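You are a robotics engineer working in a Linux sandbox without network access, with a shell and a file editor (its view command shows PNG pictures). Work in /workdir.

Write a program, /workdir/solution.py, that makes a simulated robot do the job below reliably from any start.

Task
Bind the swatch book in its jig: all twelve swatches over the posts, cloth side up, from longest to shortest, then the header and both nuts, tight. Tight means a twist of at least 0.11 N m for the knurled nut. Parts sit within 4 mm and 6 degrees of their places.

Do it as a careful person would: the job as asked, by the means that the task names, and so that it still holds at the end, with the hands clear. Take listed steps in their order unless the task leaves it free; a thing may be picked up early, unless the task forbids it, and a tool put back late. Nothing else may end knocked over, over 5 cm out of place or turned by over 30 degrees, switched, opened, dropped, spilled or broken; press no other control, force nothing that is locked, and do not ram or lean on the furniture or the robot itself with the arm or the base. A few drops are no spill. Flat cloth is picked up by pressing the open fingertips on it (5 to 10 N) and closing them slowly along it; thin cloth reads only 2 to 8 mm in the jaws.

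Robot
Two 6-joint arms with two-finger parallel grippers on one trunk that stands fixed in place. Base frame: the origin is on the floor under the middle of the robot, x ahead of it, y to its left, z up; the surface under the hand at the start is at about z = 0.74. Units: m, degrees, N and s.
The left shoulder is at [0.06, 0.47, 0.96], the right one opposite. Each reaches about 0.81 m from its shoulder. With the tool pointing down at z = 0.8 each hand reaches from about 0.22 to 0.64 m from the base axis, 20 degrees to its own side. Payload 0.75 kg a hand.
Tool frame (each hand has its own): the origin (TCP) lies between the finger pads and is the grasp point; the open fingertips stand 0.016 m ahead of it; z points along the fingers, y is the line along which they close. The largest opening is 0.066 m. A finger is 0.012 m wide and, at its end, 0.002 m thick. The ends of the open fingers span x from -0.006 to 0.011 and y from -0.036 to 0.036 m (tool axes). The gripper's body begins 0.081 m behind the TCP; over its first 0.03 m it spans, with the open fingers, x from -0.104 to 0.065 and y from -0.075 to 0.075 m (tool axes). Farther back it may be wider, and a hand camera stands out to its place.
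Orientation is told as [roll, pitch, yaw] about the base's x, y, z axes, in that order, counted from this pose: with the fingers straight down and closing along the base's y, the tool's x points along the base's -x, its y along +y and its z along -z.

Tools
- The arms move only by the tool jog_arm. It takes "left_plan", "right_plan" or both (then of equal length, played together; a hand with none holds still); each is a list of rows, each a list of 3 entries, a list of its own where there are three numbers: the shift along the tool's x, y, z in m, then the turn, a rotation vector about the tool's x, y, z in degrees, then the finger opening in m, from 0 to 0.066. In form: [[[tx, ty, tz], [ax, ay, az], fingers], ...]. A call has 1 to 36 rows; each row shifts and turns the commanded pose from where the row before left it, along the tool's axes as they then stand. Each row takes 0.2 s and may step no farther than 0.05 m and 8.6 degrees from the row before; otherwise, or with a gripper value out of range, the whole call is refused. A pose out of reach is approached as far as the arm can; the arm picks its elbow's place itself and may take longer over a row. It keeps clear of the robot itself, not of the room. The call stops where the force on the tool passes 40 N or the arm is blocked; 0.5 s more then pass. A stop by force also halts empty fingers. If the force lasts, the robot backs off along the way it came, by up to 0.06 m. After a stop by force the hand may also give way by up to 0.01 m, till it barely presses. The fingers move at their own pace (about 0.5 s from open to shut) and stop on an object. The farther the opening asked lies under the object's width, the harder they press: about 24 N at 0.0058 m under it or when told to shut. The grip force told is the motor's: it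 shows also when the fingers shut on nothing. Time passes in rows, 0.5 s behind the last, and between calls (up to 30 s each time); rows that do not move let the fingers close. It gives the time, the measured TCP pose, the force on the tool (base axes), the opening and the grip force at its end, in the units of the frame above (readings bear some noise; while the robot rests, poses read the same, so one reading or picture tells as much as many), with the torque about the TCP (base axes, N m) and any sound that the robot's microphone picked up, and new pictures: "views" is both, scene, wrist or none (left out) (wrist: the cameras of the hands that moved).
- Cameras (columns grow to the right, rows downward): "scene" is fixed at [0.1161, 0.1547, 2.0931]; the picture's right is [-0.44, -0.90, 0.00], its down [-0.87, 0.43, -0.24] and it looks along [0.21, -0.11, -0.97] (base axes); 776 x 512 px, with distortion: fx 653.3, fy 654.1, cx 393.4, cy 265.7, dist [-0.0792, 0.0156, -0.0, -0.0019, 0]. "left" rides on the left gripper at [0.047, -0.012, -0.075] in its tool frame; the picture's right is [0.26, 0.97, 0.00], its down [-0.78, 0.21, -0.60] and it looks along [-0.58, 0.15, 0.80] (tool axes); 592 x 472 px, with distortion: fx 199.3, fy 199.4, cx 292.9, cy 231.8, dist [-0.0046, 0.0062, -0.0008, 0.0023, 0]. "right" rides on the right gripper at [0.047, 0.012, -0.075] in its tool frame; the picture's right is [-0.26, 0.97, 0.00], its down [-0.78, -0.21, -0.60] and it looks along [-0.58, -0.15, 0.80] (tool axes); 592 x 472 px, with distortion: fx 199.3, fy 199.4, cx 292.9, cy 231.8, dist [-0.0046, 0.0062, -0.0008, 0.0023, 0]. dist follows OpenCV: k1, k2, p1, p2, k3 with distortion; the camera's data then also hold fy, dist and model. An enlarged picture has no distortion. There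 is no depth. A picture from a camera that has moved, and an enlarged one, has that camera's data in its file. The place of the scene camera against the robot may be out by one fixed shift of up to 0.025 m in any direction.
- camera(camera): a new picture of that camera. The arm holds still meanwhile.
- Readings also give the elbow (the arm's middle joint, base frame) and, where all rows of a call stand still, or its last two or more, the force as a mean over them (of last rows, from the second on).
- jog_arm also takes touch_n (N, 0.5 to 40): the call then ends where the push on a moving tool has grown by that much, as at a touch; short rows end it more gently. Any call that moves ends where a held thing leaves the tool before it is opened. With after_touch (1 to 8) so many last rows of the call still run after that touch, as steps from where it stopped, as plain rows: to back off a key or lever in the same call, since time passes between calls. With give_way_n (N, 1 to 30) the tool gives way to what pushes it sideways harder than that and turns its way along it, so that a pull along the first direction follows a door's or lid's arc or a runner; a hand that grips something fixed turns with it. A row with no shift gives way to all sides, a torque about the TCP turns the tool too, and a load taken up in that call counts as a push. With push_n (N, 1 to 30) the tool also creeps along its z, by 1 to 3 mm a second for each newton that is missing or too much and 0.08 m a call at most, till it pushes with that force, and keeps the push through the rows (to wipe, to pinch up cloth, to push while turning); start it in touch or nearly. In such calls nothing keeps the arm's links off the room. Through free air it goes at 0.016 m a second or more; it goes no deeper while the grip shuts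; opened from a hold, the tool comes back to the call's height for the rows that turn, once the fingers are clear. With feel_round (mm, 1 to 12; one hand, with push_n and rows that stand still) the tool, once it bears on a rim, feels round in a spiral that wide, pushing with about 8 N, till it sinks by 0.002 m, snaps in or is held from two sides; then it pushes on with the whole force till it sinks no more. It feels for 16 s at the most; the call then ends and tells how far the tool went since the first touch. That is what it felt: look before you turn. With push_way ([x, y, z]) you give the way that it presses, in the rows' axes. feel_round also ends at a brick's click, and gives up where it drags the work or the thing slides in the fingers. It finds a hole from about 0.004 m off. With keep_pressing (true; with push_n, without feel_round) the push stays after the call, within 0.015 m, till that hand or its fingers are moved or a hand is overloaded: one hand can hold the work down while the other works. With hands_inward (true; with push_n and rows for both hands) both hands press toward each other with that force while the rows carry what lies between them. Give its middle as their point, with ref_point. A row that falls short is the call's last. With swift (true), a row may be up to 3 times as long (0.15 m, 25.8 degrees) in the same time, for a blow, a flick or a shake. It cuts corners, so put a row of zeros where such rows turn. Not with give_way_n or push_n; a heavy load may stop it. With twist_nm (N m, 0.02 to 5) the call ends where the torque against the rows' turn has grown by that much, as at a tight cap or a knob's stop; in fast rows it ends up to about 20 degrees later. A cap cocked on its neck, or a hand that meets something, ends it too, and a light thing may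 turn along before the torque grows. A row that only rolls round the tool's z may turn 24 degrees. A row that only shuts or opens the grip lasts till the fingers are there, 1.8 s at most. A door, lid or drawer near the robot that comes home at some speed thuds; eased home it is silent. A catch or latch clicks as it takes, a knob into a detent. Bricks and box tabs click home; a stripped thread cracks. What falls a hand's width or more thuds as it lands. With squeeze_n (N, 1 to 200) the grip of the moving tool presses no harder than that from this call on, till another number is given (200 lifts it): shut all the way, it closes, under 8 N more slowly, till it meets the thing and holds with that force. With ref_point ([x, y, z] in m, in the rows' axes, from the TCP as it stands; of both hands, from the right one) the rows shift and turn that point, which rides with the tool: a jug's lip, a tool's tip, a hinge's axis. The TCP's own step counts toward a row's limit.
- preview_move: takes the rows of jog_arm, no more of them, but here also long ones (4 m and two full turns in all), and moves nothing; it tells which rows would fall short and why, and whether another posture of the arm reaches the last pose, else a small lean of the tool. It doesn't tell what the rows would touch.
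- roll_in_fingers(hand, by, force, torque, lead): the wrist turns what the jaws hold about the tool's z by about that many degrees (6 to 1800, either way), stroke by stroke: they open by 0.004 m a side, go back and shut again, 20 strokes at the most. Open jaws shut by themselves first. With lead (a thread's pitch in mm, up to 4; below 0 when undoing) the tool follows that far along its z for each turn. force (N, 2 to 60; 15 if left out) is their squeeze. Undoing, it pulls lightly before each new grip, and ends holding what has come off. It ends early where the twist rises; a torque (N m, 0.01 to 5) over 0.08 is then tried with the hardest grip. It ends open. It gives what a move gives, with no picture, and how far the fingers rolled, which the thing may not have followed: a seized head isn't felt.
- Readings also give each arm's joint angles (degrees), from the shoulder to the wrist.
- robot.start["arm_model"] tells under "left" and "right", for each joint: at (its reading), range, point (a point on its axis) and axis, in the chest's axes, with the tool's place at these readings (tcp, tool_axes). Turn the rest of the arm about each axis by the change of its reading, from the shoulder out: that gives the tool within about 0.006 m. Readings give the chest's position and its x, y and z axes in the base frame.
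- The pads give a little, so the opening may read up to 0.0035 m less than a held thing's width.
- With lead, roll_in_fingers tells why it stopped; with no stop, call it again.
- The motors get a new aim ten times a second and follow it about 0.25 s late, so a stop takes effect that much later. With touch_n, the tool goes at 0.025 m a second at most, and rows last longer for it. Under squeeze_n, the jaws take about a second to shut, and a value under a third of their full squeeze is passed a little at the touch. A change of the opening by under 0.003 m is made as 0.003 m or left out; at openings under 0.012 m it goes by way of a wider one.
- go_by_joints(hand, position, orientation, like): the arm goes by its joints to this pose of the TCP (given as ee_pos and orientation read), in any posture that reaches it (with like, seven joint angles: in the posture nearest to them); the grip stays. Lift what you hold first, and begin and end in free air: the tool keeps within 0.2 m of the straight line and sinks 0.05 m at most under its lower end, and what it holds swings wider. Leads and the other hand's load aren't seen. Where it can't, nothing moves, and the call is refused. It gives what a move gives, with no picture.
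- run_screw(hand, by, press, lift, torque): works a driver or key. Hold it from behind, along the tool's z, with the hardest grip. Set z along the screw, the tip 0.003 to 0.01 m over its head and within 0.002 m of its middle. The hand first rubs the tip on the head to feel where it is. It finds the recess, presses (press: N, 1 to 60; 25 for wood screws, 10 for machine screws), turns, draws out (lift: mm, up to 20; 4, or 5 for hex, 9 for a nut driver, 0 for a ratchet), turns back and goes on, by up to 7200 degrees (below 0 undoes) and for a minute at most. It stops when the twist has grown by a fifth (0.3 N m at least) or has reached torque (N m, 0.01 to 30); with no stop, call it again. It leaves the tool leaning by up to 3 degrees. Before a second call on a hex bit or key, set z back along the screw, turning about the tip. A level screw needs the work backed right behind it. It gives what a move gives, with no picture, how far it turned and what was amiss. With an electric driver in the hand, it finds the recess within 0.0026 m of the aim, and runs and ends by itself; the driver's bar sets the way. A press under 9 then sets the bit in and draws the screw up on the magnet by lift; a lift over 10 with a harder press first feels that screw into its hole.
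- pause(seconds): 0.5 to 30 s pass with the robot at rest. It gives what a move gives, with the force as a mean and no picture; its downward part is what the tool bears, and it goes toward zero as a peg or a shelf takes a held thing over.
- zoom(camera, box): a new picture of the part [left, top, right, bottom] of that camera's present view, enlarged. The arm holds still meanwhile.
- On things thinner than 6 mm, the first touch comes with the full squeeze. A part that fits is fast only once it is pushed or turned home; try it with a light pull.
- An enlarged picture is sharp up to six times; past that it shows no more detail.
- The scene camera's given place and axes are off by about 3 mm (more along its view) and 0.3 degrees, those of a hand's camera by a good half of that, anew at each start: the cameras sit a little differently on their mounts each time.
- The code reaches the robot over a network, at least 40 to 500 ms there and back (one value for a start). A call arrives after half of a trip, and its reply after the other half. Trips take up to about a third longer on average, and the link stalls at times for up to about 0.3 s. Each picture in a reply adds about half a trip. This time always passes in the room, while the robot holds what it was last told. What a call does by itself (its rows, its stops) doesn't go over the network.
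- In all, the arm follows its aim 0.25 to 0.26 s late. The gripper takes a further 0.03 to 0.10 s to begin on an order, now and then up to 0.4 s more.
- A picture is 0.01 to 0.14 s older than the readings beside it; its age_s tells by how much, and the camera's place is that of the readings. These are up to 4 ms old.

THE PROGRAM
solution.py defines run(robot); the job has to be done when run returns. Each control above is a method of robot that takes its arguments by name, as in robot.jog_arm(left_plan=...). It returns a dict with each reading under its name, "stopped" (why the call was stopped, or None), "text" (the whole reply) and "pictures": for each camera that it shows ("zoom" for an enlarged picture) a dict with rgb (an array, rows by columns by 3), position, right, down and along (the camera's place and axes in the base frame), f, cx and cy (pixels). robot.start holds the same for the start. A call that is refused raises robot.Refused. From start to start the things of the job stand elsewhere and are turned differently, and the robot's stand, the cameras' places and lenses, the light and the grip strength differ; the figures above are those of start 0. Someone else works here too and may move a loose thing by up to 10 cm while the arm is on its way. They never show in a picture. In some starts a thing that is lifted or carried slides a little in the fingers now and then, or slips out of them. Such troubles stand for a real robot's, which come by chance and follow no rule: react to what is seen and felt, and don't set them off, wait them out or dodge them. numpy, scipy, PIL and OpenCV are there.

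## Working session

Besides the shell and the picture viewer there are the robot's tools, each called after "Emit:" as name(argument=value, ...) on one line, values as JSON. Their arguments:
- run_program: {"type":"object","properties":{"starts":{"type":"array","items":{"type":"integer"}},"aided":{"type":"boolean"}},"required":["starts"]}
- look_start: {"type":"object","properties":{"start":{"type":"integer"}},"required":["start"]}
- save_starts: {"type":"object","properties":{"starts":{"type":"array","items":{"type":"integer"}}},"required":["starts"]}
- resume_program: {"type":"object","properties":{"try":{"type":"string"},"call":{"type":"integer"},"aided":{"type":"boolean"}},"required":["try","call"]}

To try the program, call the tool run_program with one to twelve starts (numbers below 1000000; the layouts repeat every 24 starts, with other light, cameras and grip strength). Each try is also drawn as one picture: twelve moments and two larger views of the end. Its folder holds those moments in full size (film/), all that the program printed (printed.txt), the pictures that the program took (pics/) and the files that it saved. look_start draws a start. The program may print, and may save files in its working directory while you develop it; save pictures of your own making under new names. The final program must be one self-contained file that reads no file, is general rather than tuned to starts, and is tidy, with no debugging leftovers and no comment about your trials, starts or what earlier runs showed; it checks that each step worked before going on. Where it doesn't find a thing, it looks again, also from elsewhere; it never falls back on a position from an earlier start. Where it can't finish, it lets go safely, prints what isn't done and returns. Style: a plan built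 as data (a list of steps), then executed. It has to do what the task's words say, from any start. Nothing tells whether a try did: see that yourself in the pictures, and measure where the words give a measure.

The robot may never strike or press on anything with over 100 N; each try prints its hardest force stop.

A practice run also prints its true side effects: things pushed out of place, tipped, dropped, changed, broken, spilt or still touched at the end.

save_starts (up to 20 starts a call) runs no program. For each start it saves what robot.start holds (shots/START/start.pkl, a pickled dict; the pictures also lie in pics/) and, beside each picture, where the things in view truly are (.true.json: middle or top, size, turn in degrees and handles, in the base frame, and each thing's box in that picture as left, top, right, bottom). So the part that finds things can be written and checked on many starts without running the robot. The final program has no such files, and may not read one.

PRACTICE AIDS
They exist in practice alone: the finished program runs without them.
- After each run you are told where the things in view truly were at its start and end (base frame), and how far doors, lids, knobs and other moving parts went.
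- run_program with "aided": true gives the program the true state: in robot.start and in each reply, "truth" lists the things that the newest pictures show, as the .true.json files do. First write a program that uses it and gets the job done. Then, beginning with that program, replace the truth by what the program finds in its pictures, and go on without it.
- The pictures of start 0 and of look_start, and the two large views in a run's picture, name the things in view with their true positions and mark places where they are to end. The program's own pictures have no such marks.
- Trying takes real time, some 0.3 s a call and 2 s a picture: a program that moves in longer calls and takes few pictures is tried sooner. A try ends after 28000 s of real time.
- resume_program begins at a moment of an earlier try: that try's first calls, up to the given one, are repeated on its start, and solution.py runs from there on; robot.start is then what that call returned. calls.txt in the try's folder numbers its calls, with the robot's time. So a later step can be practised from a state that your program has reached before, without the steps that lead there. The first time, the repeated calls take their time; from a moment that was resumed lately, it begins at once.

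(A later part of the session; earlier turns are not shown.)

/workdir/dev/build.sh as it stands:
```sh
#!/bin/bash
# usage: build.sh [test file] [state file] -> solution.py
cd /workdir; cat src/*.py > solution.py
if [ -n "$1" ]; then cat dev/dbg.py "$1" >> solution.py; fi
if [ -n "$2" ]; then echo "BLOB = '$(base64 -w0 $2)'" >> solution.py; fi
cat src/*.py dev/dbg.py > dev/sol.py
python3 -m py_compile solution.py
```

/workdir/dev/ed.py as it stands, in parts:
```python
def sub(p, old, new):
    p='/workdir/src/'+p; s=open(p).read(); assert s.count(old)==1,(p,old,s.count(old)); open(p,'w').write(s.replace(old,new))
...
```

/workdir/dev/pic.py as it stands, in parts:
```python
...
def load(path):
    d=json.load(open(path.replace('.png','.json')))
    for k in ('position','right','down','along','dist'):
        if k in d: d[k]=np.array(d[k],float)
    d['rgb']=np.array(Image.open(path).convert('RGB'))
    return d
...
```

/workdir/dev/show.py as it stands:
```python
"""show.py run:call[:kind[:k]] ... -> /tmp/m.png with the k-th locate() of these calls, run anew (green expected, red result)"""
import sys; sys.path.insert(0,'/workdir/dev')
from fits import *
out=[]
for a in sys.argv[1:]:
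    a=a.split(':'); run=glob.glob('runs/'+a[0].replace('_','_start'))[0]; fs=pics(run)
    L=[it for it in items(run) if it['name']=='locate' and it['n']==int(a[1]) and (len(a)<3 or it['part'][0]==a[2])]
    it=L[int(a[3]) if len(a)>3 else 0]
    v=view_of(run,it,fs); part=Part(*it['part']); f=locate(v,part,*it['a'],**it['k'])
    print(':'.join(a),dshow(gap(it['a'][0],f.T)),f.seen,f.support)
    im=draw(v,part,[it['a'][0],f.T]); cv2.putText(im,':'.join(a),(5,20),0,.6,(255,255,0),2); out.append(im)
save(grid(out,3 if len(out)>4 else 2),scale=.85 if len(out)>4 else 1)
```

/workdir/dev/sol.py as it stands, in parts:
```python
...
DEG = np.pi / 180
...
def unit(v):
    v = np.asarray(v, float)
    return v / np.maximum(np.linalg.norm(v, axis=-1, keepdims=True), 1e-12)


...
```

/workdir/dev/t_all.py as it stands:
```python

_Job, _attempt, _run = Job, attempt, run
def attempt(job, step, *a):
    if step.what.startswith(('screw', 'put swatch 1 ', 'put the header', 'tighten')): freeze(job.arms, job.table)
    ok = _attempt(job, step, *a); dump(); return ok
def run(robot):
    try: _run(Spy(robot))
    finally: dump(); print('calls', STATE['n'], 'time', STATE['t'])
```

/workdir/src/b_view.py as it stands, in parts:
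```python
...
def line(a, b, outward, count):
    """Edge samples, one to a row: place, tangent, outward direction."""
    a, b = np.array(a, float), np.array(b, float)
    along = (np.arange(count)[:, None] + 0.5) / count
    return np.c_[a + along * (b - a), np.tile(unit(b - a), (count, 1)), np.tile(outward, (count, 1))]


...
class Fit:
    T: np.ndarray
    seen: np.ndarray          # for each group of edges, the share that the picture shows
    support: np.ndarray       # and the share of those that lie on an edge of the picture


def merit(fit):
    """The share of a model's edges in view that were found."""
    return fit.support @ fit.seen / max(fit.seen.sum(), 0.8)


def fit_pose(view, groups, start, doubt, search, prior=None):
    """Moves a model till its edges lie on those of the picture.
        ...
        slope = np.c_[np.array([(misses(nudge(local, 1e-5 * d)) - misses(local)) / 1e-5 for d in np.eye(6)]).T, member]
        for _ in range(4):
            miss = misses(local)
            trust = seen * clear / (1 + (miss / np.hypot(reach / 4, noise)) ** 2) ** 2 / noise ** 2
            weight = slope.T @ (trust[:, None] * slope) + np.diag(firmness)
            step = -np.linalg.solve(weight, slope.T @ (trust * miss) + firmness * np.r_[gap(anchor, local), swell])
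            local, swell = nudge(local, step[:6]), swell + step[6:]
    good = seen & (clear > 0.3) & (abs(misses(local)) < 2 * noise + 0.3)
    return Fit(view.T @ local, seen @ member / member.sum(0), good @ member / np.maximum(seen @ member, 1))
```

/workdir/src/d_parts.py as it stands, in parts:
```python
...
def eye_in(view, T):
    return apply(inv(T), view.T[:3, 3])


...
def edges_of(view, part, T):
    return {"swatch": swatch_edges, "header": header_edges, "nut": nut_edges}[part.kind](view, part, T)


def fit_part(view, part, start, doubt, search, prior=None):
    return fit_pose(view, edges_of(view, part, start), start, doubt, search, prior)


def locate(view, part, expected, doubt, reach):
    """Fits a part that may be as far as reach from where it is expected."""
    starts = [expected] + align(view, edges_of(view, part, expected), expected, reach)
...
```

```bash
cd /workdir; python3 dev/show.py 035_98:552:swatch:0 035_98:552:swatch:8; grep -n -B12 "joints do not allow" runs/035_start96/notes.txt | cut -c1-170 | head -70
```

```text
035_98:552:swatch:0 [ 0.4  0.3 -0.2] [-0.2  0.2 -0. ] [1.   1.   0.53 1.   1.  ] [1.   1.   0.31 0.63 1.  ]
035_98:552:swatch:8 [ 1.2 -0.5 -3.2] [-0.2 19.9 -0.1] [1.   1.   0.23 0.74 1.  ] [1.   1.   0.43 0.86 1.  ]
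946-652 t1158     fit swatch 11 0.70 [ 0.4  0.3 -2.7] [-0.8  8.2  0.1] [1.  1.  0.5 1.  1. ] [1.   1.   0.2  0.05 1.  ]
947-652 t1158     fit swatch 11 0.70 [1.3 0.3 3.2] [-0.8  8.2  0.1] [1.  1.  0.5 1.  1. ] [1.   1.   0.2  0.05 1.  ]
948-652 t1158     fit swatch 11 0.69 [-2.2  0.3  3.8] [-0.8 -7.7  0. ] [1.   1.   0.47 1.   1.  ] [1.   1.   0.21 0.   1.  ]
949-652 t1158     fit swatch 11 0.69 [-2.9  0.3  9.7] [-0.8 -7.7  0. ] [1.   1.   0.47 1.   1.  ] [1.   1.   0.14 0.   1.  ]
950-652 t1158     fit swatch 11 0.74 [ 1.   0.3 -6.2] [-0.9 16.1  0.1] [1.   1.   0.47 1.   1.  ] [1.   1.   0.21 0.21 1.  ]
951-652 t1158     fit swatch 11 0.70 [ 2.7  0.3 -0.4] [-0.8 16.1  0.1] [1.  1.  0.5 1.  1. ] [1.   1.   0.2  0.05 1.  ]
952-652 t1158     fit swatch 11 0.75 [-4.   0.3  6.7] [ -0.8 -15.5   0. ] [1.   1.   0.47 1.   1.  ] [1.   1.   0.07 0.32 1.  ]
953-652 t1158     fit swatch 11 0.75 [-5.6  0.3 12.5] [ -0.8 -15.5   0. ] [1.   1.   0.47 1.   1.  ] [1.   1.   0.07 0.32 1.  ]
954-652 t1158     fit swatch 11 0.35 [-0.3  1.8 -0.8] [0.5 1.9 1.1] [1.   1.   0.6  0.63 1.  ] [0.   0.09 0.06 0.67 0.95]
955-652 t1158     fit swatch 11 0.81 [ 3.7  0.3 -5.1] [-1. 26.  0.] [1.  1.  0.5 1.  1. ] [1.   1.   0.27 0.53 1.  ]
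956-652 t1158     fit swatch 11 0.95 [0.1 0.  1.4] [-0.7  9.7 -0. ] [1.   1.   0.27 0.68 1.  ] [1.   1.   0.5  0.92 1.  ]
957-652 t1158   inspect [  2.2   0.  -10.3] [-0.7 35.7  0.1] at [568.5 355.  779.8] yaw 5.2 tilt [33.   3.5] depth 14.3
958:652 t1158 !!!! Trouble('the joints do not allow a move')
--
1030-702 t1261    lowered [ 3.4 -2.2 10.4]
1031-703 t1261     fit swatch 11 0.97 [ 0.2  0.1 -0.4] [ 0.1  0.2 -0. ] [1.   1.   0.3  0.68 1.  ] [1.   1.   0.56 1.   1.  ]
1032-703 t1261   inspect [ 0.2  0.1 -0.4] [ 0.1  0.2 -0. ] at [531.1  14.9 831.5] yaw -0.3 tilt [-0.5  0.3] depth 14.1
1033-703 t1261   DEPTH swatch 11 left 2.0 17.0 7.4 [ 3.5 -1.3]
1034-704 t1268    lowered [ 3.  -1.4 10.2]
1035-705 t1268     fit swatch 11 0.97 [ 0.1  0.1 -0.2] [0.  0.2 0. ] [1.   1.   0.3  0.68 1.  ] [1.   1.   0.67 1.   1.  ]
1036-705 t1268   inspect [ 0.1  0.1 -0.2] [0.  0.2 0. ] at [531.1  15.6 831.1] yaw -0.1 tilt [-0.3  0.3] depth 14.0
1037-705 t1268   DEPTH swatch 11 left 2.8 17.0 7.8 [ 3.5 -0.6]
1038-709 t1274     fit swatch 11 1.00 [1.  0.2 0. ] [ 0.  -0.2 -0.1] [1.   1.   0.37 0.68 1.  ] [1. 1. 1. 1. 1.]
1039-709 t1274   inspect [1.  0.2 0. ] [ 0.  -0.2 -0.1] at [501.4  15.7 824.3] yaw 0.0 tilt [-0.2  0.1] depth 14.0
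1040-709 t1274    post score 0.29 fall 17
1041-709 t1274   posts None
1042:709 t1274 !!!! Trouble('the joints do not allow a move')
--
1062-739 t1329     fit swatch 11 0.75 [ 1.7  0.1 -3.1] [-0.3  7.9 -0.4] [1.  1.  0.5 1.  1. ] [1.   1.   0.2  0.26 1.  ]
1063-739 t1329     fit swatch 11 0.72 [2.6 0.1 2.9] [-0.3  7.9 -0.4] [1.  1.  0.5 1.  1. ] [1.   1.   0.2  0.16 1.  ]
1064-739 t1329     fit swatch 11 0.70 [-0.3  0.2  3.2] [-0.2 -8.  -0.4] [1.  1.  0.5 1.  1. ] [1.   1.   0.13 0.11 1.  ]
1065-739 t1329     fit swatch 11 0.68 [-1.1  0.1  9.1] [-0.1 -7.9 -0.2] [1.  1.  0.5 1.  1. ] [1.   1.   0.13 0.   1.  ]
1066-739 t1329     fit swatch 11 0.75 [ 2.1  0.1 -6.4] [-0.3 15.9 -0.4] [1.  1.  0.5 1.  1. ] [1.   1.   0.2  0.26 1.  ]
1067-739 t1329     fit swatch 11 0.75 [ 3.8  0.1 -0.6] [-0.3 15.9 -0.4] [1.  1.  0.5 1.  1. ] [1.   1.   0.2  0.26 1.  ]
1068-739 t1329     fit swatch 11 0.68 [-1.9  0.1  6. ] [ -0.1 -15.8  -0.2] [1.  1.  0.5 1.  1. ] [1.   1.   0.13 0.   1.  ]
1069-739 t1329     fit swatch 11 0.68 [-3.5  0.1 11.8] [ -0.1 -15.8  -0.2] [1.  1.  0.5 1.  1. ] [1.   1.   0.13 0.   1.  ]
1070-739 t1329     fit swatch 11 0.33 [-3.2 -0.4 -8.1] [4.5 8.  3.6] [1.   0.97 0.67 0.37 1.  ] [0.   0.76 0.25 1.   0.05]
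1071-739 t1329     fit swatch 11 0.76 [ 3.7  0.1 -4.1] [-0.2 23.6  0. ] [1.   1.   0.53 1.   1.  ] [0.67 1.   0.31 1.   0.63]
1072-739 t1329     fit swatch 11 0.97 [ 0.6 -0.   0.6] [ 0.  10.8 -0.1] [1.   1.   0.17 0.63 1.  ] [1.  1.  0.4 1.  1. ]
1073-739 t1329   inspect [  1.9  -0.  -10. ] [ 0.  36.8 -0.1] at [579.  350.7 777.6] yaw 2.5 tilt [34.2  1.8] depth 12.1
1074:739 t1329 !!!! Trouble('the joints do not allow a move')
--
1217-835 t1501    lowered [2.1 0.7 6.9]
1218-836 t1501     fit swatch 11 0.97 [ 0. -0. -0.] [-0.  -0.1 -0. ] [1.   1.   0.23 0.68 1.  ] [1.   1.   0.43 1.   1.  ]
1219-836 t1501   inspect [ 0. -0. -0.] [-0.  -0.1 -0. ] at [530.5  17.8 826.4] yaw 0.6 tilt [ 2.  -1.8] depth 12.5
1220-836 t1501   DEPTH swatch 11 left 2.0 17.0 11.4 [2.3 1. ]
1221-837 t1507    lowered [2.2 0.7 7. ]
1222-838 t1507     fit swatch 11 0.97 [ 0.4  0.2 -0. ] [-0.   0.1 -0. ] [1.   1.   0.2  0.68 1.  ] [1.   1.   0.67 0.92 1.  ]
1223-838 t1507   inspect [ 0.4  0.2 -0. ] [-0.   0.1 -0. ] at [531.   18.1 826.6] yaw 0.2 tilt [ 1.2 -0.1] depth 12.5
1224-838 t1507   DEPTH swatch 11 left 2.8 17.0 11.8 [2.9 1.4]
1225-842 t1513     fit swatch 11 0.96 [0.7 0.1 0.1] [ 0.  -0.1 -0.1] [1.   1.   0.3  0.68 1.  ] [1.   1.   0.67 0.92 1.  ]
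1226-842 t1513   inspect [0.7 0.1 0.1] [ 0.  -0.1 -0.1] at [501.5  16.9 825. ] yaw -0.1 tilt [-0.   0.4] depth 12.5
1227-842 t1513    post score 0.27 fall 51
1228-842 t1513   posts None
1229:842 t1513 !!!! Trouble('the joints do not allow a move')
```

View /tmp/m.png

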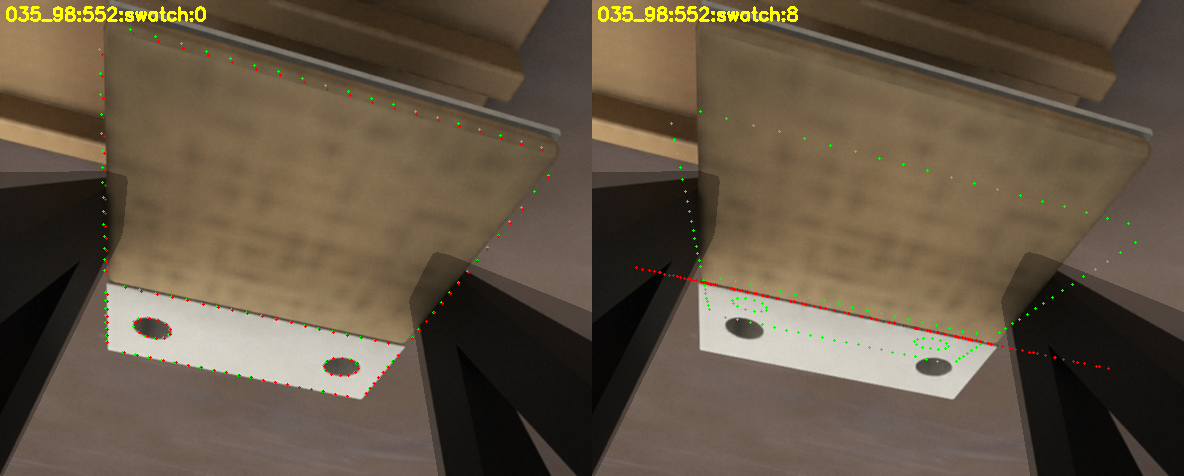

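```bash
cd /workdir; cp -r src /tmp/src_bak8; cat > /tmp/e1.py <<'EOF'
from ed import *
sub('src/b_view.py','''    support: np.ndarray       # and the share of those that lie on an edge of the picture


def merit(fit):
    """The share of a model's edges in view that were found."""
    return fit.support @ fit.seen / max(fit.seen.sum(), 0.8)
''','''    support: np.ndarray       # the share of those that lie on an edge of the picture
    worth: np.ndarray         # and how much that tells: rough edges count less


def merit(fit):
    """The share of a model's edges in view that were found."""
    return fit.support @ (fit.seen * fit.worth) / max(fit.seen @ fit.worth, 0.8)
''')
sub('src/b_view.py','''    return Fit(view.T @ local, seen @ member / member.sum(0), good @ member / np.maximum(seen @ member, 1))''',
'''    worth = np.sqrt([0.0002 / max(rough, 0.0002) for _, _, rough in sets])
    return Fit(view.T @ local, seen @ member / member.sum(0), good @ member / np.maximum(seen @ member, 1), worth)''')
sub('src/d_parts.py','''def fit_part(view, part, start, doubt, search, prior=None):
    return fit_pose(view, edges_of(view, part, start), start, doubt, search, prior)
''','''def fit_part(view, part, start, doubt, search, prior=None):
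    """Fits a part's model; that of a flat part tells nothing edge-on, where it would lie on any line."""
    fit = fit_pose(view, edges_of(view, part, start), start, doubt, search, prior)
    edge_on = part.kind != "nut" and unit(eye_in(view, fit.T))[2] < np.sin(9 * DEG)
    return replace(fit, support=0 * fit.support) if edge_on else fit
''')
EOF
PYTHONPATH=dev python3 /tmp/e1.py && dev/build.sh dev/t_all.py; cat dev/ed.py
cat > /tmp/m1.py <<'EOF'
import sys; sys.path.insert(0,'/workdir/dev')
from fits import *
import re
# old vs new merits straight from the notes (seen/support printed)
rows=[]
for run in sorted(glob.glob('runs/03[1345]_*')):
    for l in open(run+'/notes.txt'):
        m=re.match(r'(\d+) t\d+\s+(fit|stack) swatch (\d+) (?:[\d.]+ )?\[(.*?)\] \[(.*?)\] \[(.*?)\] \[(.*?)\]',l)
        if m:
            seen,sup=(np.array(m.group(k).split(),float) for k in (6,7))
            w=np.sqrt([1,1,2/3,.2,1])
            rows.append((run,int(m.group(1)),m.group(2),sup@seen/max(seen.sum(),.8),sup@(seen*w)/max(seen@w,.8),l.strip()))
print(len(rows))
old=np.array([r[3] for r in rows]); new=np.array([r[4] for r in rows])
print('newly >0.7',((old<=.7)&(new>.7)).sum(),'newly <0.7',((old>.7)&(new<=.7)).sum(),'newly >.85',((old<=.85)&(new>.85)).sum(),'newly<.85',((old>.85)&(new<=.85)).sum())
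for r in rows:
    if r[3]<=.7<r[4] or r[4]<=.7<r[3]: print(r[0][5:],'%.2f %.2f'%r[3:5],r[5][:150])
EOF
python3 /tmp/m1.py | head -70
```

```text
def sub(p, old, new):
    p='/workdir/src/'+p; s=open(p).read(); assert s.count(old)==1,(p,old,s.count(old)); open(p,'w').write(s.replace(old,new))
def between(p,a,b,new):
    p='/workdir/src/'+p; s=open(p).read(); i=s.index(a); j=s.index(b,i) if b else len(s); open(p,'w').write(s[:i]+new+s[j:])
4416
newly >0.7 30 newly <0.7 2 newly >.85 126 newly<.85 15
031_start88 0.66 0.76 417 t588     fit swatch 12 0.66 [ 0.4  0.1 -0.2] [-0.   1.1  0. ] [1.   1.   0.33 1.   1.  ] [1.   0.74 0.5  0.   0.95]
031_start88 0.62 0.72 417 t588     fit swatch 12 0.62 [0.4 0.1 5.8] [-0.   1.2 -0. ] [1.   1.   0.33 1.   1.  ] [1.   0.74 0.5  0.   0.79]
031_start88 0.69 0.78 421 t593     fit swatch 12 0.69 [ 0.3  0.  -0.1] [0.1 0.  0.2] [1.   1.   0.33 1.   1.  ] [0.83 1.   0.5  0.11 0.89]
031_start88 0.67 0.77 421 t593     fit swatch 12 0.67 [ 0.3 -0.1  5.8] [0.5 0.  0.9] [1.   1.   0.33 1.   1.  ] [0.83 1.   0.5  0.   0.89]
031_start88 0.65 0.75 423 t594     fit swatch 12 0.65 [0.2 0.2 6. ] [-0.5  1.  -0.9] [1.   1.   0.33 1.   1.  ] [0.83 0.94 0.5  0.   0.89]
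035_start95 0.70 0.70 659 t956     fit swatch 11 0.70 [2.4 0.1 2.6] [0.4 3.4 0.9] [1.   1.   0.5  0.47 1.  ] [0.46 0.74 0.33 0.89 1.  ]
035_start96 0.69 0.76 621 t1100     fit swatch 10 0.69 [-1.5 -0.2  4. ] [ 0.5 -7.6  1.2] [1.   1.   0.5  0.74 1.  ] [0.71 0.83 0.58 0.14 1.  ]
035_start96 0.65 0.72 621 t1100     fit swatch 10 0.66 [-2.6 -0.2  9.9] [ 0.4 -7.2  1. ] [1.   1.   0.5  0.74 1.  ] [0.75 0.71 0.53 0.07 1.  ]
035_start96 0.70 0.81 652 t1158     fit swatch 11 0.70 [ 0.4  0.3 -2.7] [-0.8  8.2  0.1] [1.  1.  0.5 1.  1. ] [1.   1.   0.2  0.05 1.  ]
035_start96 0.70 0.81 652 t1158     fit swatch 11 0.70 [1.3 0.3 3.2] [-0.8  8.2  0.1] [1.  1.  0.5 1.  1. ] [1.   1.   0.2  0.05 1.  ]
035_start96 0.69 0.80 652 t1158     fit swatch 11 0.69 [-2.2  0.3  3.8] [-0.8 -7.7  0. ] [1.   1.   0.47 1.   1.  ] [1.   1.   0.21 0.   1.  ]
035_start96 0.69 0.80 652 t1158     fit swatch 11 0.69 [-2.9  0.3  9.7] [-0.8 -7.7  0. ] [1.   1.   0.47 1.   1.  ] [1.   1.   0.14 0.   1.  ]
035_start96 0.70 0.81 652 t1158     fit swatch 11 0.70 [ 2.7  0.3 -0.4] [-0.8 16.1  0.1] [1.  1.  0.5 1.  1. ] [1.   1.   0.2  0.05 1.  ]
035_start96 0.68 0.78 687 t1219     fit swatch 11 0.68 [ 0.3 -0.  -0.2] [ 0.2  1.2 -0.1] [1.   1.   0.47 1.   1.  ] [1.   0.89 0.29 0.   1.  ]
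035_start96 0.66 0.77 687 t1219     fit swatch 11 0.66 [ 0.3 -0.   5.7] [0.3 1.3 0.1] [1.   1.   0.47 1.   1.  ] [1.   0.89 0.14 0.   1.  ]
035_start96 0.68 0.79 687 t1219     fit swatch 11 0.68 [ 1.4 -0.1 -3.6] [ 0.2  9.1 -0.2] [1.   1.   0.47 1.   1.  ] [1.   0.89 0.36 0.   1.  ]
035_start96 0.66 0.77 687 t1219     fit swatch 11 0.66 [ 2.2 -0.   2.2] [ 0.4  9.3 -0. ] [1.   1.   0.47 1.   1.  ] [1.   0.89 0.14 0.   1.  ]
035_start96 0.68 0.79 739 t1329     fit swatch 11 0.68 [-1.1  0.1  9.1] [-0.1 -7.9 -0.2] [1.  1.  0.5 1.  1. ] [1.   1.   0.13 0.   1.  ]
035_start96 0.68 0.79 739 t1329     fit swatch 11 0.68 [-1.9  0.1  6. ] [ -0.1 -15.8  -0.2] [1.  1.  0.5 1.  1. ] [1.   1.   0.13 0.   1.  ]
035_start96 0.68 0.79 739 t1329     fit swatch 11 0.68 [-3.5  0.1 11.8] [ -0.1 -15.8  -0.2] [1.  1.  0.5 1.  1. ] [1.   1.   0.13 0.   1.  ]
035_start96 0.67 0.78 769 t1381     fit swatch 11 0.67 [0.2 0.  9.3] [-0.1 -8.1 -0.4] [1.   1.   0.53 1.   1.  ] [1.   1.   0.06 0.   1.  ]
035_start96 0.67 0.78 769 t1381     fit swatch 11 0.67 [-0.4  0.1  6.2] [ -0.  -16.   -0.4] [1.   1.   0.57 1.   1.  ] [1.   1.   0.12 0.   1.  ]
035_start96 0.67 0.78 769 t1381     fit swatch 11 0.67 [-2.   0.  11.9] [ -0.  -16.   -0.4] [1.   1.   0.57 1.   1.  ] [1.   1.   0.12 0.   1.  ]
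035_start96 0.68 0.75 772 t1388     fit swatch 11 0.67 [0.  0.1 2.5] [ 0.1 -6.  -0. ] [1.   1.   0.53 0.74 1.  ] [0.96 0.69 0.44 0.   1.  ]
035_start96 0.67 0.75 772 t1388     fit swatch 11 0.67 [-0.8  0.1  8.5] [ 0.1 -6.  -0. ] [1.   1.   0.53 0.74 1.  ] [0.96 0.69 0.38 0.   1.  ]
035_start96 0.68 0.76 772 t1388     fit swatch 11 0.68 [-1.3  0.   5.4] [  0.2 -13.9   0. ] [1.   1.   0.53 0.74 1.  ] [0.96 0.74 0.38 0.   1.  ]
035_start96 0.68 0.76 772 t1388     fit swatch 11 0.68 [-3.   0.  11.2] [  0.2 -13.9  -0. ] [1.   1.   0.53 0.74 1.  ] [0.96 0.74 0.38 0.   1.  ]
035_start96 0.65 0.74 830 t1484     fit swatch 11 0.65 [ 3.2 -0.  -1. ] [ 0.1 15.5  0.1] [1.   1.   0.47 1.   1.  ] [0.67 1.   0.36 0.05 1.  ]
035_start98 0.70 0.69 539 t808     fit swatch 10 0.70 [3.3 0.1 2.1] [0.7 0.5 1.6] [1.   1.   0.58 0.42 1.  ] [0.38 0.77 0.41 1.   1.  ]
035_start98 0.68 0.75 541 t810     fit swatch 10 0.68 [-1.3 -0.   3.7] [ 0.1 -8.   0.1] [1.   1.   0.53 0.58 1.  ] [0.75 0.89 0.3  0.   1.  ]
035_start98 0.68 0.75 541 t810     fit swatch 10 0.68 [-2.2  0.   9.6] [ 0.1 -8.   0.1] [1.   1.   0.53 0.58 1.  ] [0.75 0.89 0.3  0.   1.  ]
035_start98 0.69 0.74 729 t1085     fit swatch 10 0.69 [-0.5  0.5  4.8] [ 0.  -6.6  0.7] [1.   1.   0.61 0.79 1.  ] [0.71 0.89 0.22 0.4  1.  ]Traceback (most recent call last):
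  File "/tmp/e1.py", line 2, in <module>
    sub('src/b_view.py','''    support: np.ndarray       # and the share of those that lie on an edge of the picture
    ~~~^^^^^^^^^^^^^^^^^^^^^^^^^^^^^^^^^^^^^^^^^^^^^^^^^^^^^^^^^^^^^^^^^^^^^^^^^^^^^^^^^^^^^^^^^^^^^^^^^^^^^^^^^^^^^
    
    
    ...<10 lines>...
        return fit.support @ (fit.seen * fit.worth) / max(fit.seen @ fit.worth, 0.8)
        ^^^^^^^^^^^^^^^^^^^^^^^^^^^^^^^^^^^^^^^^^^^^^^^^^^^^^^^^^^^^^^^^^^^^^^^^^^^^
    ''')
    ^^^^
  File "/workdir/dev/ed.py", line 2, in sub
    p='/workdir/src/'+p; s=open(p).read(); assert s.count(old)==1,(p,old,s.count(old)); open(p,'w').write(s.replace(old,new))
                           ~~~~^^^
FileNotFoundError: [Errno 2] No such file or directory: '/workdir/src/src/b_view.py'
```

```bash
cd /workdir; sed -i "s#'src/#'#g" /tmp/e1.py; PYTHONPATH=dev python3 /tmp/e1.py && dev/build.sh dev/t_all.py; python3 dev/show.py 035_98:552:swatch:0 035_98:552:swatch:8; sed -n '/^66[0-9] /,/^68[0-9] /p' runs/035_start95/notes.txt | grep -v "   fit" | cut -c1-170 | head -60
```

```text
035_98:552:swatch:0 [ 0.4  0.3 -0.2] [-0.2  0.2 -0. ] [1.   1.   0.53 1.   1.  ] [1.   1.   0.31 0.63 1.  ]
035_98:552:swatch:8 [-2.7  0.3  6. ] [ -0.1 -15.7   0.2] [1.   1.   0.53 1.   1.  ] [1.   1.   0.19 0.68 1.  ]
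661 t962   inspect [ 1.1 -0.3  0.1] [ 0.  -0.  -0.1] at [572.1 118.5 845.4] yaw -0.3 tilt [0.3 0.5] depth 13.4
661 t962    settle 0 [ 1.2 -0.4  3.3] 0.0
662 t964    settle 1 [ 0.1  0.4 -0.4] 0.0
663 t965    lowered [ 1.6 -2.3  8.8]
664 t965   inspect [ 0.6 -0.2  0.1] [-0.1 -0.2 -0. ] at [573.2 116.3 839.3] yaw -0.9 tilt [-0.7  0.1] depth 13.5
664 t965   DEPTH swatch 11 left 0 8.0 -1.4 [ 1.4 -2.6]
665 t971    lowered [ 2.9 -2.6  8.1]
666 t971   inspect [ 1.1 -0.2 -0.4] [-0.   0.4 -0.1] at [575.7 116.2 838.3] yaw -0.6 tilt [-0.3  0.4] depth 13.3
666 t971   DEPTH swatch 11 left 1.3 8.0 -0.5 [ 3.9 -2.8]
667 t977    lowered [ 3.1 -0.5  6. ]
668 t977   inspect [ 0.2 -0.  -0.7] [-0.1  0.1 -0. ] at [575.9 118.  835.5] yaw -0.4 tilt [-0.1  0.3] depth 12.6
668 t977   DEPTH swatch 11 left 2.0 8.0 2.4 [ 4.1 -1. ]
669 t983    lowered [2.9 0.3 3.6]
670 t983   inspect [ 0.1  0.  -0.7] [-0.2  0.3 -0. ] at [575.8 119.2 832.2] yaw -0.3 tilt [0.4 0.2] depth 12.0
670 t983   DEPTH swatch 11 left 2.8 8.0 5.7 [4.  0.2]
671 t985    lowered [ 5.2 -1.  11.9]
672 t985   inspect [ 0.2  0.  -0. ] [0.  0.2 0. ] at [576.8 117.8 832.9] yaw -0.5 tilt [-0.3 -0.1] depth 12.0
672 t985   DEPTH swatch 11 left 0 17.0 5.1 [ 5.  -1.2]
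673 t991    lowered [ 4.5 -1.  10.5]
674 t991   inspect [ 0.4  0.  -0.3] [-0.1  0.1 -0. ] at [576.5 117.9 831.6] yaw -0.4 tilt [-0.4 -0. ] depth 11.7
674 t991   DEPTH swatch 11 left 1.3 17.0 6.3 [ 4.6 -1.1]
675 t997    lowered [ 4.6 -0.8 10.2]
676 t997   inspect [ 0.6  0.3 -0.1] [-0.  0. -0.] at [577.  118.3 830.8] yaw -0.2 tilt [-0.4  0.1] depth 11.6
676 t997   DEPTH swatch 11 left 2.0 17.0 7.1 [ 5.1 -0.7]
677 t1004    lowered [4.1 0.3 7.6]
678 t1004   inspect [ 0.2  0.  -0.4] [ 0.   0.2 -0. ] at [576.6 119.7 828.1] yaw 0.0 tilt [ 0.2 -0. ] depth 11.2
678 t1004   DEPTH swatch 11 left 2.8 17.0 9.8 [4.8 0.7]
679 t1005 !!!! Trouble('the joints do not allow a move')
```

```bash
cd /workdir; grep -n -E "^(6[3-6][0-9]) " runs/035_start95/notes.txt | grep -v "   fit" | cut -c1-170 | head -70; python3 dev/show.py 035_95:657 035_95:664 035_95:670 035_95:678
```

```text
697:630 t922   down 2.5 [ 0.  -0.7  2.6] {}
698:631 t923   grip 57.0 28.2 [ 1.  -0.   2.5]
700:633 t925   inspect [ 0.4  0.1 -0.2] [ 0.5 -0.3  0.1] at [380.3  32.  776.5] yaw -13.9 tilt [-0.4 -0.3] depth 3.4
702:636 t929   inspect [ 0.1  0.  -0.2] [0.1 0.  0. ] at [543.1 121.5 820.7] yaw -0.3 tilt [ 0.1 -0.3] depth 3.3
703:636 t929    post score 1.35 fall 81
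704:636 t929    post score 1.39 fall 75
705:636 t929   posts [-1.2 -1.7  0.2]
707:638 t932   inspect [-0.2  0.1  0.2] [-0.4  0.1 -0.5] at [568.4 118.6 843.3] yaw -0.9 tilt [0.3 0.2] depth 3.5
708:638 t932    settle 0 [-2.1 -0.2  1.8] 0.2
709:639 t933    settle 1 [-0.8 -0.4 -1.4] 0.0
710:640 t934    lowered [ 0.2 -0.9  1.7]
712:641 t934   inspect [-0. -0.  0.] [-0.1  0.  -0.1] at [570.7 118.  832.4] yaw -0.4 tilt [-0.1  0.4] depth 3.6
713:641 t934   DEPTH swatch 10 left 0 8.0 5.7 [-0.3 -0.9]
714:642 t936    lowered [ 0.8 -0.6  2.5]
716:643 t936   inspect [-0.1  0.   0.1] [-0. -0. -0.] at [571.3 118.3 824.1] yaw -0.4 tilt [-0.2  0.3] depth 3.6
717:643 t936   DEPTH swatch 10 left 0 17.0 14.1 [ 0.3 -0.6]
718:644 t937    lowered [ 0.7  0.1 -0.4]
721:645 t937   inspect [ 0.1 -0.1 -0.1] [ 0.5 -0.3  0.6] at [571.3 118.9 809.5] yaw 0.2 tilt [-0.2 -0.5] depth 3.4
722:645 t937   DEPTH swatch 10 left 0 28.0 28.6 [ 0.3 -0.1]
723:648 t940   stack swatch 10 [ 0.7  0.  -1. ] [ 0.  -0.1  0.1] [1.   1.   0.87 0.05 1.  ] [0.75 0.91 1.   1.   1.  ]
724:648 t940 ==== STEP put swatch 11 over the posts 0
725:648 t940 == LEG swatch 11 left cost 0.8 lean 15 [605.4 442.6 759. ] yaw -3.1 tilt [-0. -0.] 
727:650 t945   refit swatch 11 [0.2 0.6 0.3] [-0.1 -1.1 -0.2]
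729:652 t946   refit swatch 11 [-0.2  0.   0. ] [-0.1 -1.  -0. ]
730:653 t948   down 5.0 [ 1.4 -0.4  0.7] {}
731:654 t949   grip 57.0 28.2 [ 1. -1.  0.]
733:656 t951   inspect [-0.3  0.2 -0.1] [-0.1 -1.3 -0.1] at [606.3 442.1 790.2] yaw -3.7 tilt [-1.1  0.2] depth 8.0
747:659 t956   inspect [  0.5   0.9 -11.7] [-0.  43.1 -0.1] at [544.3 120.8 810.3] yaw -0.4 tilt [39.3 -0.4] depth 13.3
748:659 t956    post score 1.40 fall 55
749:659 t956    post score 1.33 fall 55
750:659 t956   posts [-0.3 -1.7 -0. ]
752:661 t962   inspect [ 1.1 -0.3  0.1] [ 0.  -0.  -0.1] at [572.1 118.5 845.4] yaw -0.3 tilt [0.3 0.5] depth 13.4
753:661 t962    settle 0 [ 1.2 -0.4  3.3] 0.0
754:662 t964    settle 1 [ 0.1  0.4 -0.4] 0.0
755:663 t965    lowered [ 1.6 -2.3  8.8]
757:664 t965   inspect [ 0.6 -0.2  0.1] [-0.1 -0.2 -0. ] at [573.2 116.3 839.3] yaw -0.9 tilt [-0.7  0.1] depth 13.5
758:664 t965   DEPTH swatch 11 left 0 8.0 -1.4 [ 1.4 -2.6]
759:665 t971    lowered [ 2.9 -2.6  8.1]
761:666 t971   inspect [ 1.1 -0.2 -0.4] [-0.   0.4 -0.1] at [575.7 116.2 838.3] yaw -0.6 tilt [-0.3  0.4] depth 13.3
762:666 t971   DEPTH swatch 11 left 1.3 8.0 -0.5 [ 3.9 -2.8]
763:667 t977    lowered [ 3.1 -0.5  6. ]
765:668 t977   inspect [ 0.2 -0.  -0.7] [-0.1  0.1 -0. ] at [575.9 118.  835.5] yaw -0.4 tilt [-0.1  0.3] depth 12.6
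766:668 t977   DEPTH swatch 11 left 2.0 8.0 2.4 [ 4.1 -1. ]
767:669 t983    lowered [2.9 0.3 3.6]Traceback (most recent call last):
  File "/workdir/dev/show.py", line 8, in <module>
    it=L[int(a[3]) if len(a)>3 else 0]
       ~^^^^^^^^^^^^^^^^^^^^^^^^^^^^^^
IndexError: list index out of range
```

```bash
cd /workdir; grep -E "!!!!|stack swatch|== LEG|DROP" runs/035_start98/notes.txt | sed -n '18,70p' | cut -c1-150
```

```text
272 t405   stack swatch 4 [ 1.2 -1.3 -0.4] [ 0.1 -0.1  0.1] [1.   1.   0.45 0.   1.  ] [0.75 0.91 1.   0.   1.  ]
272 t405 == LEG swatch 5 right cost 3.2 lean 35 [ 406.1 -274.1  759. ] yaw -0.2 tilt [0. 0.] 
309 t468   stack swatch 5 [ 1.4  2.1 -0.6] [-0.1 -1.2 -0.2] [1.   1.   0.53 0.   1.  ] [0.67 0.91 1.   0.   1.  ]
309 t468 == LEG swatch 6 left cost 1.1 lean 20 [437.7 185.6 759. ] yaw 6.1 tilt [-0.  0.] 
337 t504   stack swatch 6 [ 0.2  0.5 -0.7] [ 0.1 -0.4  0.1] [1.   1.   0.55 0.   1.  ] [0.67 0.89 0.94 0.   1.  ]
337 t504 == LEG swatch 7 right cost 3.5 lean 35 [ 571.5 -203.5  759. ] yaw -2.6 tilt [-0.  0.] 
347 t526 DROP swatch 7 [ 484.8 -117.6  884. ]
347 t526 !!!! Stopped('forced drop')
359 t534 == LEG swatch 7 right cost 2.0 lean 0 [ 548.4 -142.1  764.1] yaw -2.9 tilt [ 1. -5.] STOP [296. -64. 745.] yaw -90.0 tilt [0. 0.]
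378 t582   stack swatch 6 [ 0.7  1.6 -1.4] [ 0.2 -0.1  0.2] [1.   1.   0.55 0.   1.  ] [0.75 0.91 1.   0.   1.  ]
378 t582 == LEG swatch 7 left cost 1.1 lean 20 [293.4 -63.4 744.4] yaw -90.5 tilt [ 0. -0.] 
404 t613   stack swatch 7 [-0.6 -0.3 -0.8] [ 0.1 -0.4 -0.1] [1.   1.   0.59 0.   1.  ] [0.79 0.91 1.   0.   1.  ]
404 t613 == LEG swatch 8 left cost 1.2 lean 20 [592.4 291.3 759. ] yaw 6.3 tilt [ 0. -0.] 
430 t643   stack swatch 8 [-1.2 -0.1 -0.6] [ 0.2 -0.3  0.2] [1.   1.   0.68 0.   1.  ] [0.75 0.89 1.   0.   1.  ]
430 t643 == LEG swatch 9 right cost 3.9 lean 35 [ 565.3 -115.   759. ] yaw -2.4 tilt [ 0. -0.] 
456 t680   stack swatch 9 [ 0.8  0.8 -0.7] [ 0.  -0.6 -0.4] [1.   1.   0.82 0.   1.  ] [0.71 0.89 1.   0.   1.  ]
456 t680 == LEG swatch 10 right cost 1.6 lean 0 [ 552.6 -290.7  759. ] yaw -2.8 tilt [-0.1  0.1] STOP [296. -69. 745.] yaw -90.0 tilt [0. 0.]
472 t704 == LEG swatch 10 left cost 1.5 lean 20 [295.4 -67.5 745. ] yaw -89.7 tilt [0. 0.] 
482 t727 DROP swatch 10 [452.6  16.  864.9]
482 t727 !!!! Stopped('forced drop')
494 t736 == LEG swatch 10 left cost 3.4 lean 0 [477.   15.1 814.6] yaw -7.7 tilt [-25.2   0.7] STOP [418.  175.1 759.9] yaw -8.5 tilt [0. 0.]
518 t776   stack swatch 9 [ 0.8  1.2 -0.8] [ 0.  -0.5  0. ] [1.  1.  0.8 0.  1. ] [0.75 0.89 1.   0.   1.  ]
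518 t776 == LEG swatch 10 left cost 1.5 lean 20 [418.1 175.  759. ] yaw -8.6 tilt [0. 0.] 
544 t815   stack swatch 10 [-0.3  1.  -0.8] [ 0.1 -0.5  0.4] [1.   1.   0.89 0.16 1.  ] [0.75 0.89 1.   1.   1.  ]
544 t815 == LEG swatch 11 left cost 1.6 lean 20 [567.8 377.2 759. ] yaw 6.3 tilt [ 0.1 -0. ] 
552 t826 !!!! Trouble('the joints do not allow a move')
574 t859   stack swatch 10 [-1.3  1.2 -1.4] [0.1 0.1 0.3] [1.   1.   0.87 0.05 1.  ] [0.75 0.89 1.   1.   1.  ]
574 t859 == LEG swatch 11 left cost 1.6 lean 20 [573.4 376.5 759.3] yaw 4.4 tilt [0. 0.] 
603 t909 !!!! Trouble('the joints do not allow a move')
625 t942   stack swatch 10 [ 0.9 -0.3 -0.8] [-0.1 -1.7  0.8] [1.   1.   0.89 0.05 1.  ] [0.62 0.89 0.94 1.   1.  ]
625 t942 == LEG swatch 11 left cost 1.6 lean 20 [575.9 370.6 759.5] yaw 2.0 tilt [ 0. -0.] 
634 t956 DROP swatch 11 [504.3 217.7 889.6]
634 t956 !!!! Stopped('forced drop')
648 t974   stack swatch 10 [ 0.6  0.2 -2. ] [ 0.1 -1.5  0.8] [1.   1.   0.89 0.05 1.  ] [0.62 0.89 0.94 1.   1.  ]
648 t974 == LEG swatch 11 left cost 1.6 lean 20 [552.2 282.6 759. ] yaw 1.7 tilt [-4.7 -0.1] 
678 t1028 !!!! Trouble('the joints do not allow a move')
700 t1059   stack swatch 10 [0.3 0.2 3.5] [-0.  -3.1  1.4] [1.   1.   0.89 0.05 1.  ] [0.54 0.89 0.91 1.   1.  ]
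702 t1060   stack swatch 10 [0.2 0.1 3.7] [ 0.  -3.1  1.4] [1.   1.   0.89 0.11 1.  ] [0.62 0.89 0.94 1.   1.  ]
717 t1073   stack swatch 10 [-0.9  1.   4.1] [-0.  -2.9 -0.1] [1.   1.   0.89 0.42 1.  ] [0.54 0.89 1.   1.   1.  ]
719 t1076   stack swatch 10 [-0.6  1.6  3.3] [ 0.3 -3.   0.2] [1.   1.   0.89 0.11 1.  ] [0.62 0.89 0.94 1.   1.  ]
732 t1089   stack swatch 10 [0.3 0.2 4.3] [-0.1 -2.9 -0.1] [1.   1.   0.92 0.37 1.  ] [0.58 0.89 1.   1.   1.  ]
734 t1091   stack swatch 10 [-1.4  2.   3.9] [-0.6 -2.1 -0.7] [1.   1.   0.89 0.16 1.  ] [0.67 0.89 1.   1.   0.84]
749 t1105   stack swatch 10 [ 0.6 -1.3  4. ] [-0.1 -2.8 -0.1] [1.   1.   0.92 0.32 1.  ] [0.54 0.89 1.   1.   1.  ]
751 t1107   stack swatch 10 [-0.9  0.2  4.1] [-0.2 -2.5 -0.1] [1.   1.   0.89 0.16 1.  ] [0.75 0.89 1.   1.   1.  ]
765 t1119   stack swatch 10 [ 0.1 -0.1  4.2] [-0.1 -2.8 -0.1] [1.   1.   0.92 0.32 1.  ] [0.54 0.89 1.   1.   1.  ]
767 t1122   stack swatch 10 [-0.8 -0.2  3.6] [ 0.  -3.   0.2] [1.   1.   0.89 0.05 1.  ] [0.67 0.91 0.91 1.   1.  ]
780 t1133   stack swatch 10 [0.7 1.1 4.2] [-0.1 -2.8 -0.3] [1.   1.   0.92 0.53 1.  ] [0.58 0.89 1.   1.   1.  ]
782 t1135   stack swatch 10 [-0.5  0.9  2.8] [ 0.3 -2.8  0. ] [1.   1.   0.89 0.16 1.  ] [0.67 0.89 0.91 1.   1.  ]
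782 t1135 == LEG swatch 11 left cost 1.1 lean 5 [557.9 277.4 763.7] yaw -4.1 tilt [-13.1  -1.4] STOP [577.1 289.7 759.1] yaw 6.4 tilt [0. 0.]
798 t1156 == LEG swatch 11 left cost 1.6 lean 25 [577.4 289.  758.9] yaw 6.3 tilt [0. 0.] 
824 t1203 !!!! Trouble('the joints do not allow a move')
```

```bash
cd /workdir; grep -E "^(23[0-9]|24[0-9]|25[0-9]|26[0-9]|27[0-9]) " runs/035_start94/notes.txt | grep -v "   fit" | cut -c1-170 | head -40; cat > /tmp/lg.py <<'EOF'
import sys,pickle,glob,numpy as np
run=glob.glob('/workdir/runs/'+sys.argv[1].replace('_','_start'))[0]; a,b=int(sys.argv[2]),int(sys.argv[3]); arm=sys.argv[4]
for n,name,k,r in pickle.load(open(run+'/log.pkl','rb')):
    if a<=n<=b and name in('jog_arm','go_by_joints'): print(n,name,len(k.get(arm+'_plan',[])),r[arm+'_ee_pos'],r[arm+'_orientation'],'F',r[arm+'_force'],r[arm+'_gripper_width'],r['stopped'])
EOF
python3 /tmp/lg.py 035_94 240 252 right;  python3 /tmp/lg.py 035_95 322 333 right; grep -E "^(31[0-9]|32[0-9]|33[0-9]) " runs/035_start95/notes.txt | grep -v "   fit" | cut -c1-170 | head -20
```

```text
230 t394   inspect [-0.1 -0.   0.1] [ 0. -0. -0.] at [575.7  72.7 796.4] yaw 0.3 tilt [ 0.4 -0.2] depth 9.7
230 t394   DEPTH swatch 4 left 0 42.6 42.5 [ 0.5 -0.2]
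231 t396    lowered [0.1 0.3 0. ]
232 t396   inspect [ 0.1  0.  -0.1] [-0.  0. -0.] at [575.4  73.2 783.9] yaw 0.1 tilt [ 0.7 -0.4] depth 9.7
232 t396   DEPTH swatch 4 left 0 55.5 54.9 [0.2 0.2]
235 t399   stack swatch 4 [ 0.2 -0.2 -0.6] [ 0.  -0.3  0.3] [1.   1.   0.47 0.   1.  ] [0.71 0.89 1.   0.   1.  ]
235 t399 ==== STEP put swatch 5 over the posts 0
235 t399 == LEG swatch 5 right cost 0.9 lean 0 [ 457.9 -250.4  759. ] yaw 3.0 tilt [-0.  0.] STOP [ 326.  -132.2  745. ] yaw -75.0 tilt [0. 0.]
238 t412   refit swatch 5 [0.6 0.  0.3] [-0.1 -0.1 -0.1]
240 t414   refit swatch 5 [-0.   0.4 -0. ] [-0.2 -0.2 -0.1]
241 t415   down 5.0 [-0.7 -0.2 -0. ] {}
242 t417   grip 56.8 32.2 [-0.7 -0.3 -0.3]
244 t418   inspect [0.1 0.6 0.5] [ 0.2 -0.1  0.8] at [ 459.4 -249.5  788.6] yaw 3.1 tilt [ 0.1 -0.2] depth 10.7
246 t424   inspect [ 0.2  0.  -0.1] [-0.4 -0.  -0.5] at [ 323.6 -132.3  764.7] yaw -75.6 tilt [0.5 0.2] depth 10.6
247 t425    settle 0 [-1.1 -0.4  0.7] 0.0
249 t427 !!!! Stopped('stopped in row 1 (right hand): the force on the tool passed its limit at 40 N (the readings are from after the stop); the commanded pose is now the
261 t439 LIES red swatch [0.515, 0.068, 0.767] -90.0 0 [0.765, 0.77] | SEEN (array([511.5,  71.8, 770. ]), 0, 0)
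261 t439 ==== STEP put swatch 5 over the posts 1
263 t452   stack swatch 4 [ 2.1 -2.   0. ] [ 0.  -0.1  0.3] [1.   1.   0.47 0.   1.  ] [0.75 0.91 1.   0.   1.  ]
263 t452 !!!! Trouble('no hand can bring swatch 5 to the posts')
273 t467 LIES red swatch [0.515, 0.068, 0.767] -90.0 0 [0.765, 0.77] | SEEN (array([511.5,  71.8, 770. ]), 0, 0)
273 t467 ==== STEP put swatch 5 over the posts 2
275 t480   stack swatch 4 [ 2.4 -2.1  0.1] [ 0.  -0.1  0.3] [1.   1.   0.47 0.   1.  ] [0.75 0.97 1.   0.   1.  ]
275 t480 !!!! Trouble('no hand can bring swatch 5 to the posts')
241 jog_arm 2 [0.4094, -0.2551, 0.7652] [1.5, -0.3, 1.2] F [1.1, 0.3, 4.0] 0.0659 None
242 jog_arm 1 [0.4094, -0.2552, 0.7649] [1.5, -0.3, 1.1] F [0.0, 0.4, 3.3] 0.0568 None
243 jog_arm 4 [0.4102, -0.2543, 0.7935] [1.6, -0.2, 1.1] F [1.4, 0.5, -5.6] 0.0568 None
245 jog_arm 19 [0.3124, -0.0834, 0.7702] [-0.5, 1.4, -77.1] F [0.3, 0.7, 2.7] 0.0568 None
247 jog_arm 2 [0.3123, -0.0839, 0.7576] [0.2, 1.4, -76.6] F [1.2, 0.6, 2.6] 0.0568 None
248 jog_arm 1 [0.3126, -0.0833, 0.7567] [0.1, 1.5, -76.6] F [-10.9, -15.6, 19.5] 0.0568 None
249 jog_arm 1 [0.3104, -0.0832, 0.757] [-0.2, 1.2, -77.1] F [0.3, -0.1, -1.2] 0.0608 stopped in row 1 (right hand): the force on the tool passed its limit at 40 N (the readings are from after the stop); the commanded pose is now the measured one
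250 jog_arm 1 [0.3124, -0.0823, 0.7572] [0.2, 1.6, -77.0] F [2.1, 2.3, 0.6] 0.0659 None
251 jog_arm 3 [0.3136, -0.0824, 0.7827] [0.1, 1.6, -76.4] F [-0.2, 0.8, -6.4] 0.0659 None
252 jog_arm 8 [0.3138, -0.0839, 0.8896] [0.0, 1.8, -75.7] F [0.6, 2.8, -4.9] 0.0659 None
322 jog_arm 0 [0.027, -0.2165, 0.9412] [-0.6, -1.2, 88.1] F [0.9, 1.8, -0.4] 0.0659 None
323 jog_arm 0 [0.027, -0.2167, 0.9414] [-0.6, -1.2, 88.1] F [-0.3, 1.2, -0.6] 0.0659 None
324 jog_arm 0 [0.027, -0.2167, 0.9414] [-0.6, -1.2, 88.1] F [-0.3, 0.7, -0.8] 0.0659 None
326 jog_arm 0 [0.027, -0.2167, 0.9414] [-0.6, -1.2, 88.2] F [-0.9, 0.5, 0.5] 0.0659 None
328 jog_arm 0 [0.027, -0.2167, 0.9414] [-0.6, -1.2, 88.2] F [-0.2, 1.4, -0.5] 0.0659 None
329 jog_arm 0 [0.027, -0.2167, 0.9414] [-0.6, -1.2, 88.2] F [0.0, 0.3, -0.2] 0.0659 None
330 jog_arm 0 [0.027, -0.2167, 0.9414] [-0.6, -1.2, 88.2] F [0.6, 0.7, -0.2] 0.0659 stopped in row 1 (left hand): the force on the tool passed its limit at 40 N (the readings are from after the stop); the commanded pose is now the measured one
331 jog_arm 0 [0.027, -0.2167, 0.9415] [-0.6, -1.2, 88.2] F [0.2, 1.0, -1.0] 0.0659 None
332 jog_arm 0 [0.027, -0.2167, 0.9415] [-0.6, -1.2, 88.2] F [-0.4, 0.3, -0.4] 0.0659 None
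333 jog_arm 0 [0.027, -0.2167, 0.9415] [-0.6, -1.2, 88.2] F [0.2, 1.1, -0.4] 0.0659 None
317 t472   place swatch 5 ['1.00/1', '1.00/1']
317 t472   moved swatch 5 True [531.6 120.3 779.7] yaw -0.5 tilt [0. 0.]
317 t472 LIES yellow swatch [0.485, 0.121, 0.777] -90.0 0 [0.775, 0.78] | SEEN (array([477.6, 120.8, 779.7]), -1, 0)
317 t472 ==== STEP put swatch 5 over the posts 1
317 t472 == LEG swatch 5 left cost 1.7 lean 0 [531.6 120.3 779.7] yaw -0.5 tilt [0. 0.] STOP [374.8  47.  745. ] yaw 30.0 tilt [0. 0.]
319 t487   refit swatch 5 [0.2 0.7 0.3] [-0.1 -1.1  0.1]
321 t488   refit swatch 5 [0.1 0.  0.1] [-0.1 -0.9 -0.1]
322 t490   down 2.5 [ 0.2 -1.   0.1] {}
323 t491   grip 57.0 28.3 [ 0.  -0.7 -0.5]
325 t492   inspect [ 0.   1.6 -0. ] [ 0.  -1.2  0.6] at [531.2 121.4 807.6] yaw -0.3 tilt [-1.1 -0. ] depth 5.6
327 t496   inspect [ 0.1 -0.  -0. ] [0.1 0.2 0.1] at [371.8  43.2 764.6] yaw 29.5 tilt [0.2 0.1] depth 5.9
328 t498    settle 0 [-0.5 -1.2 -0. ] 0.1
330 t499 !!!! Stopped('stopped in row 1 (left hand): the force on the tool passed its limit at 40 N (the readings are from after the stop); the commanded pose is now the 
```

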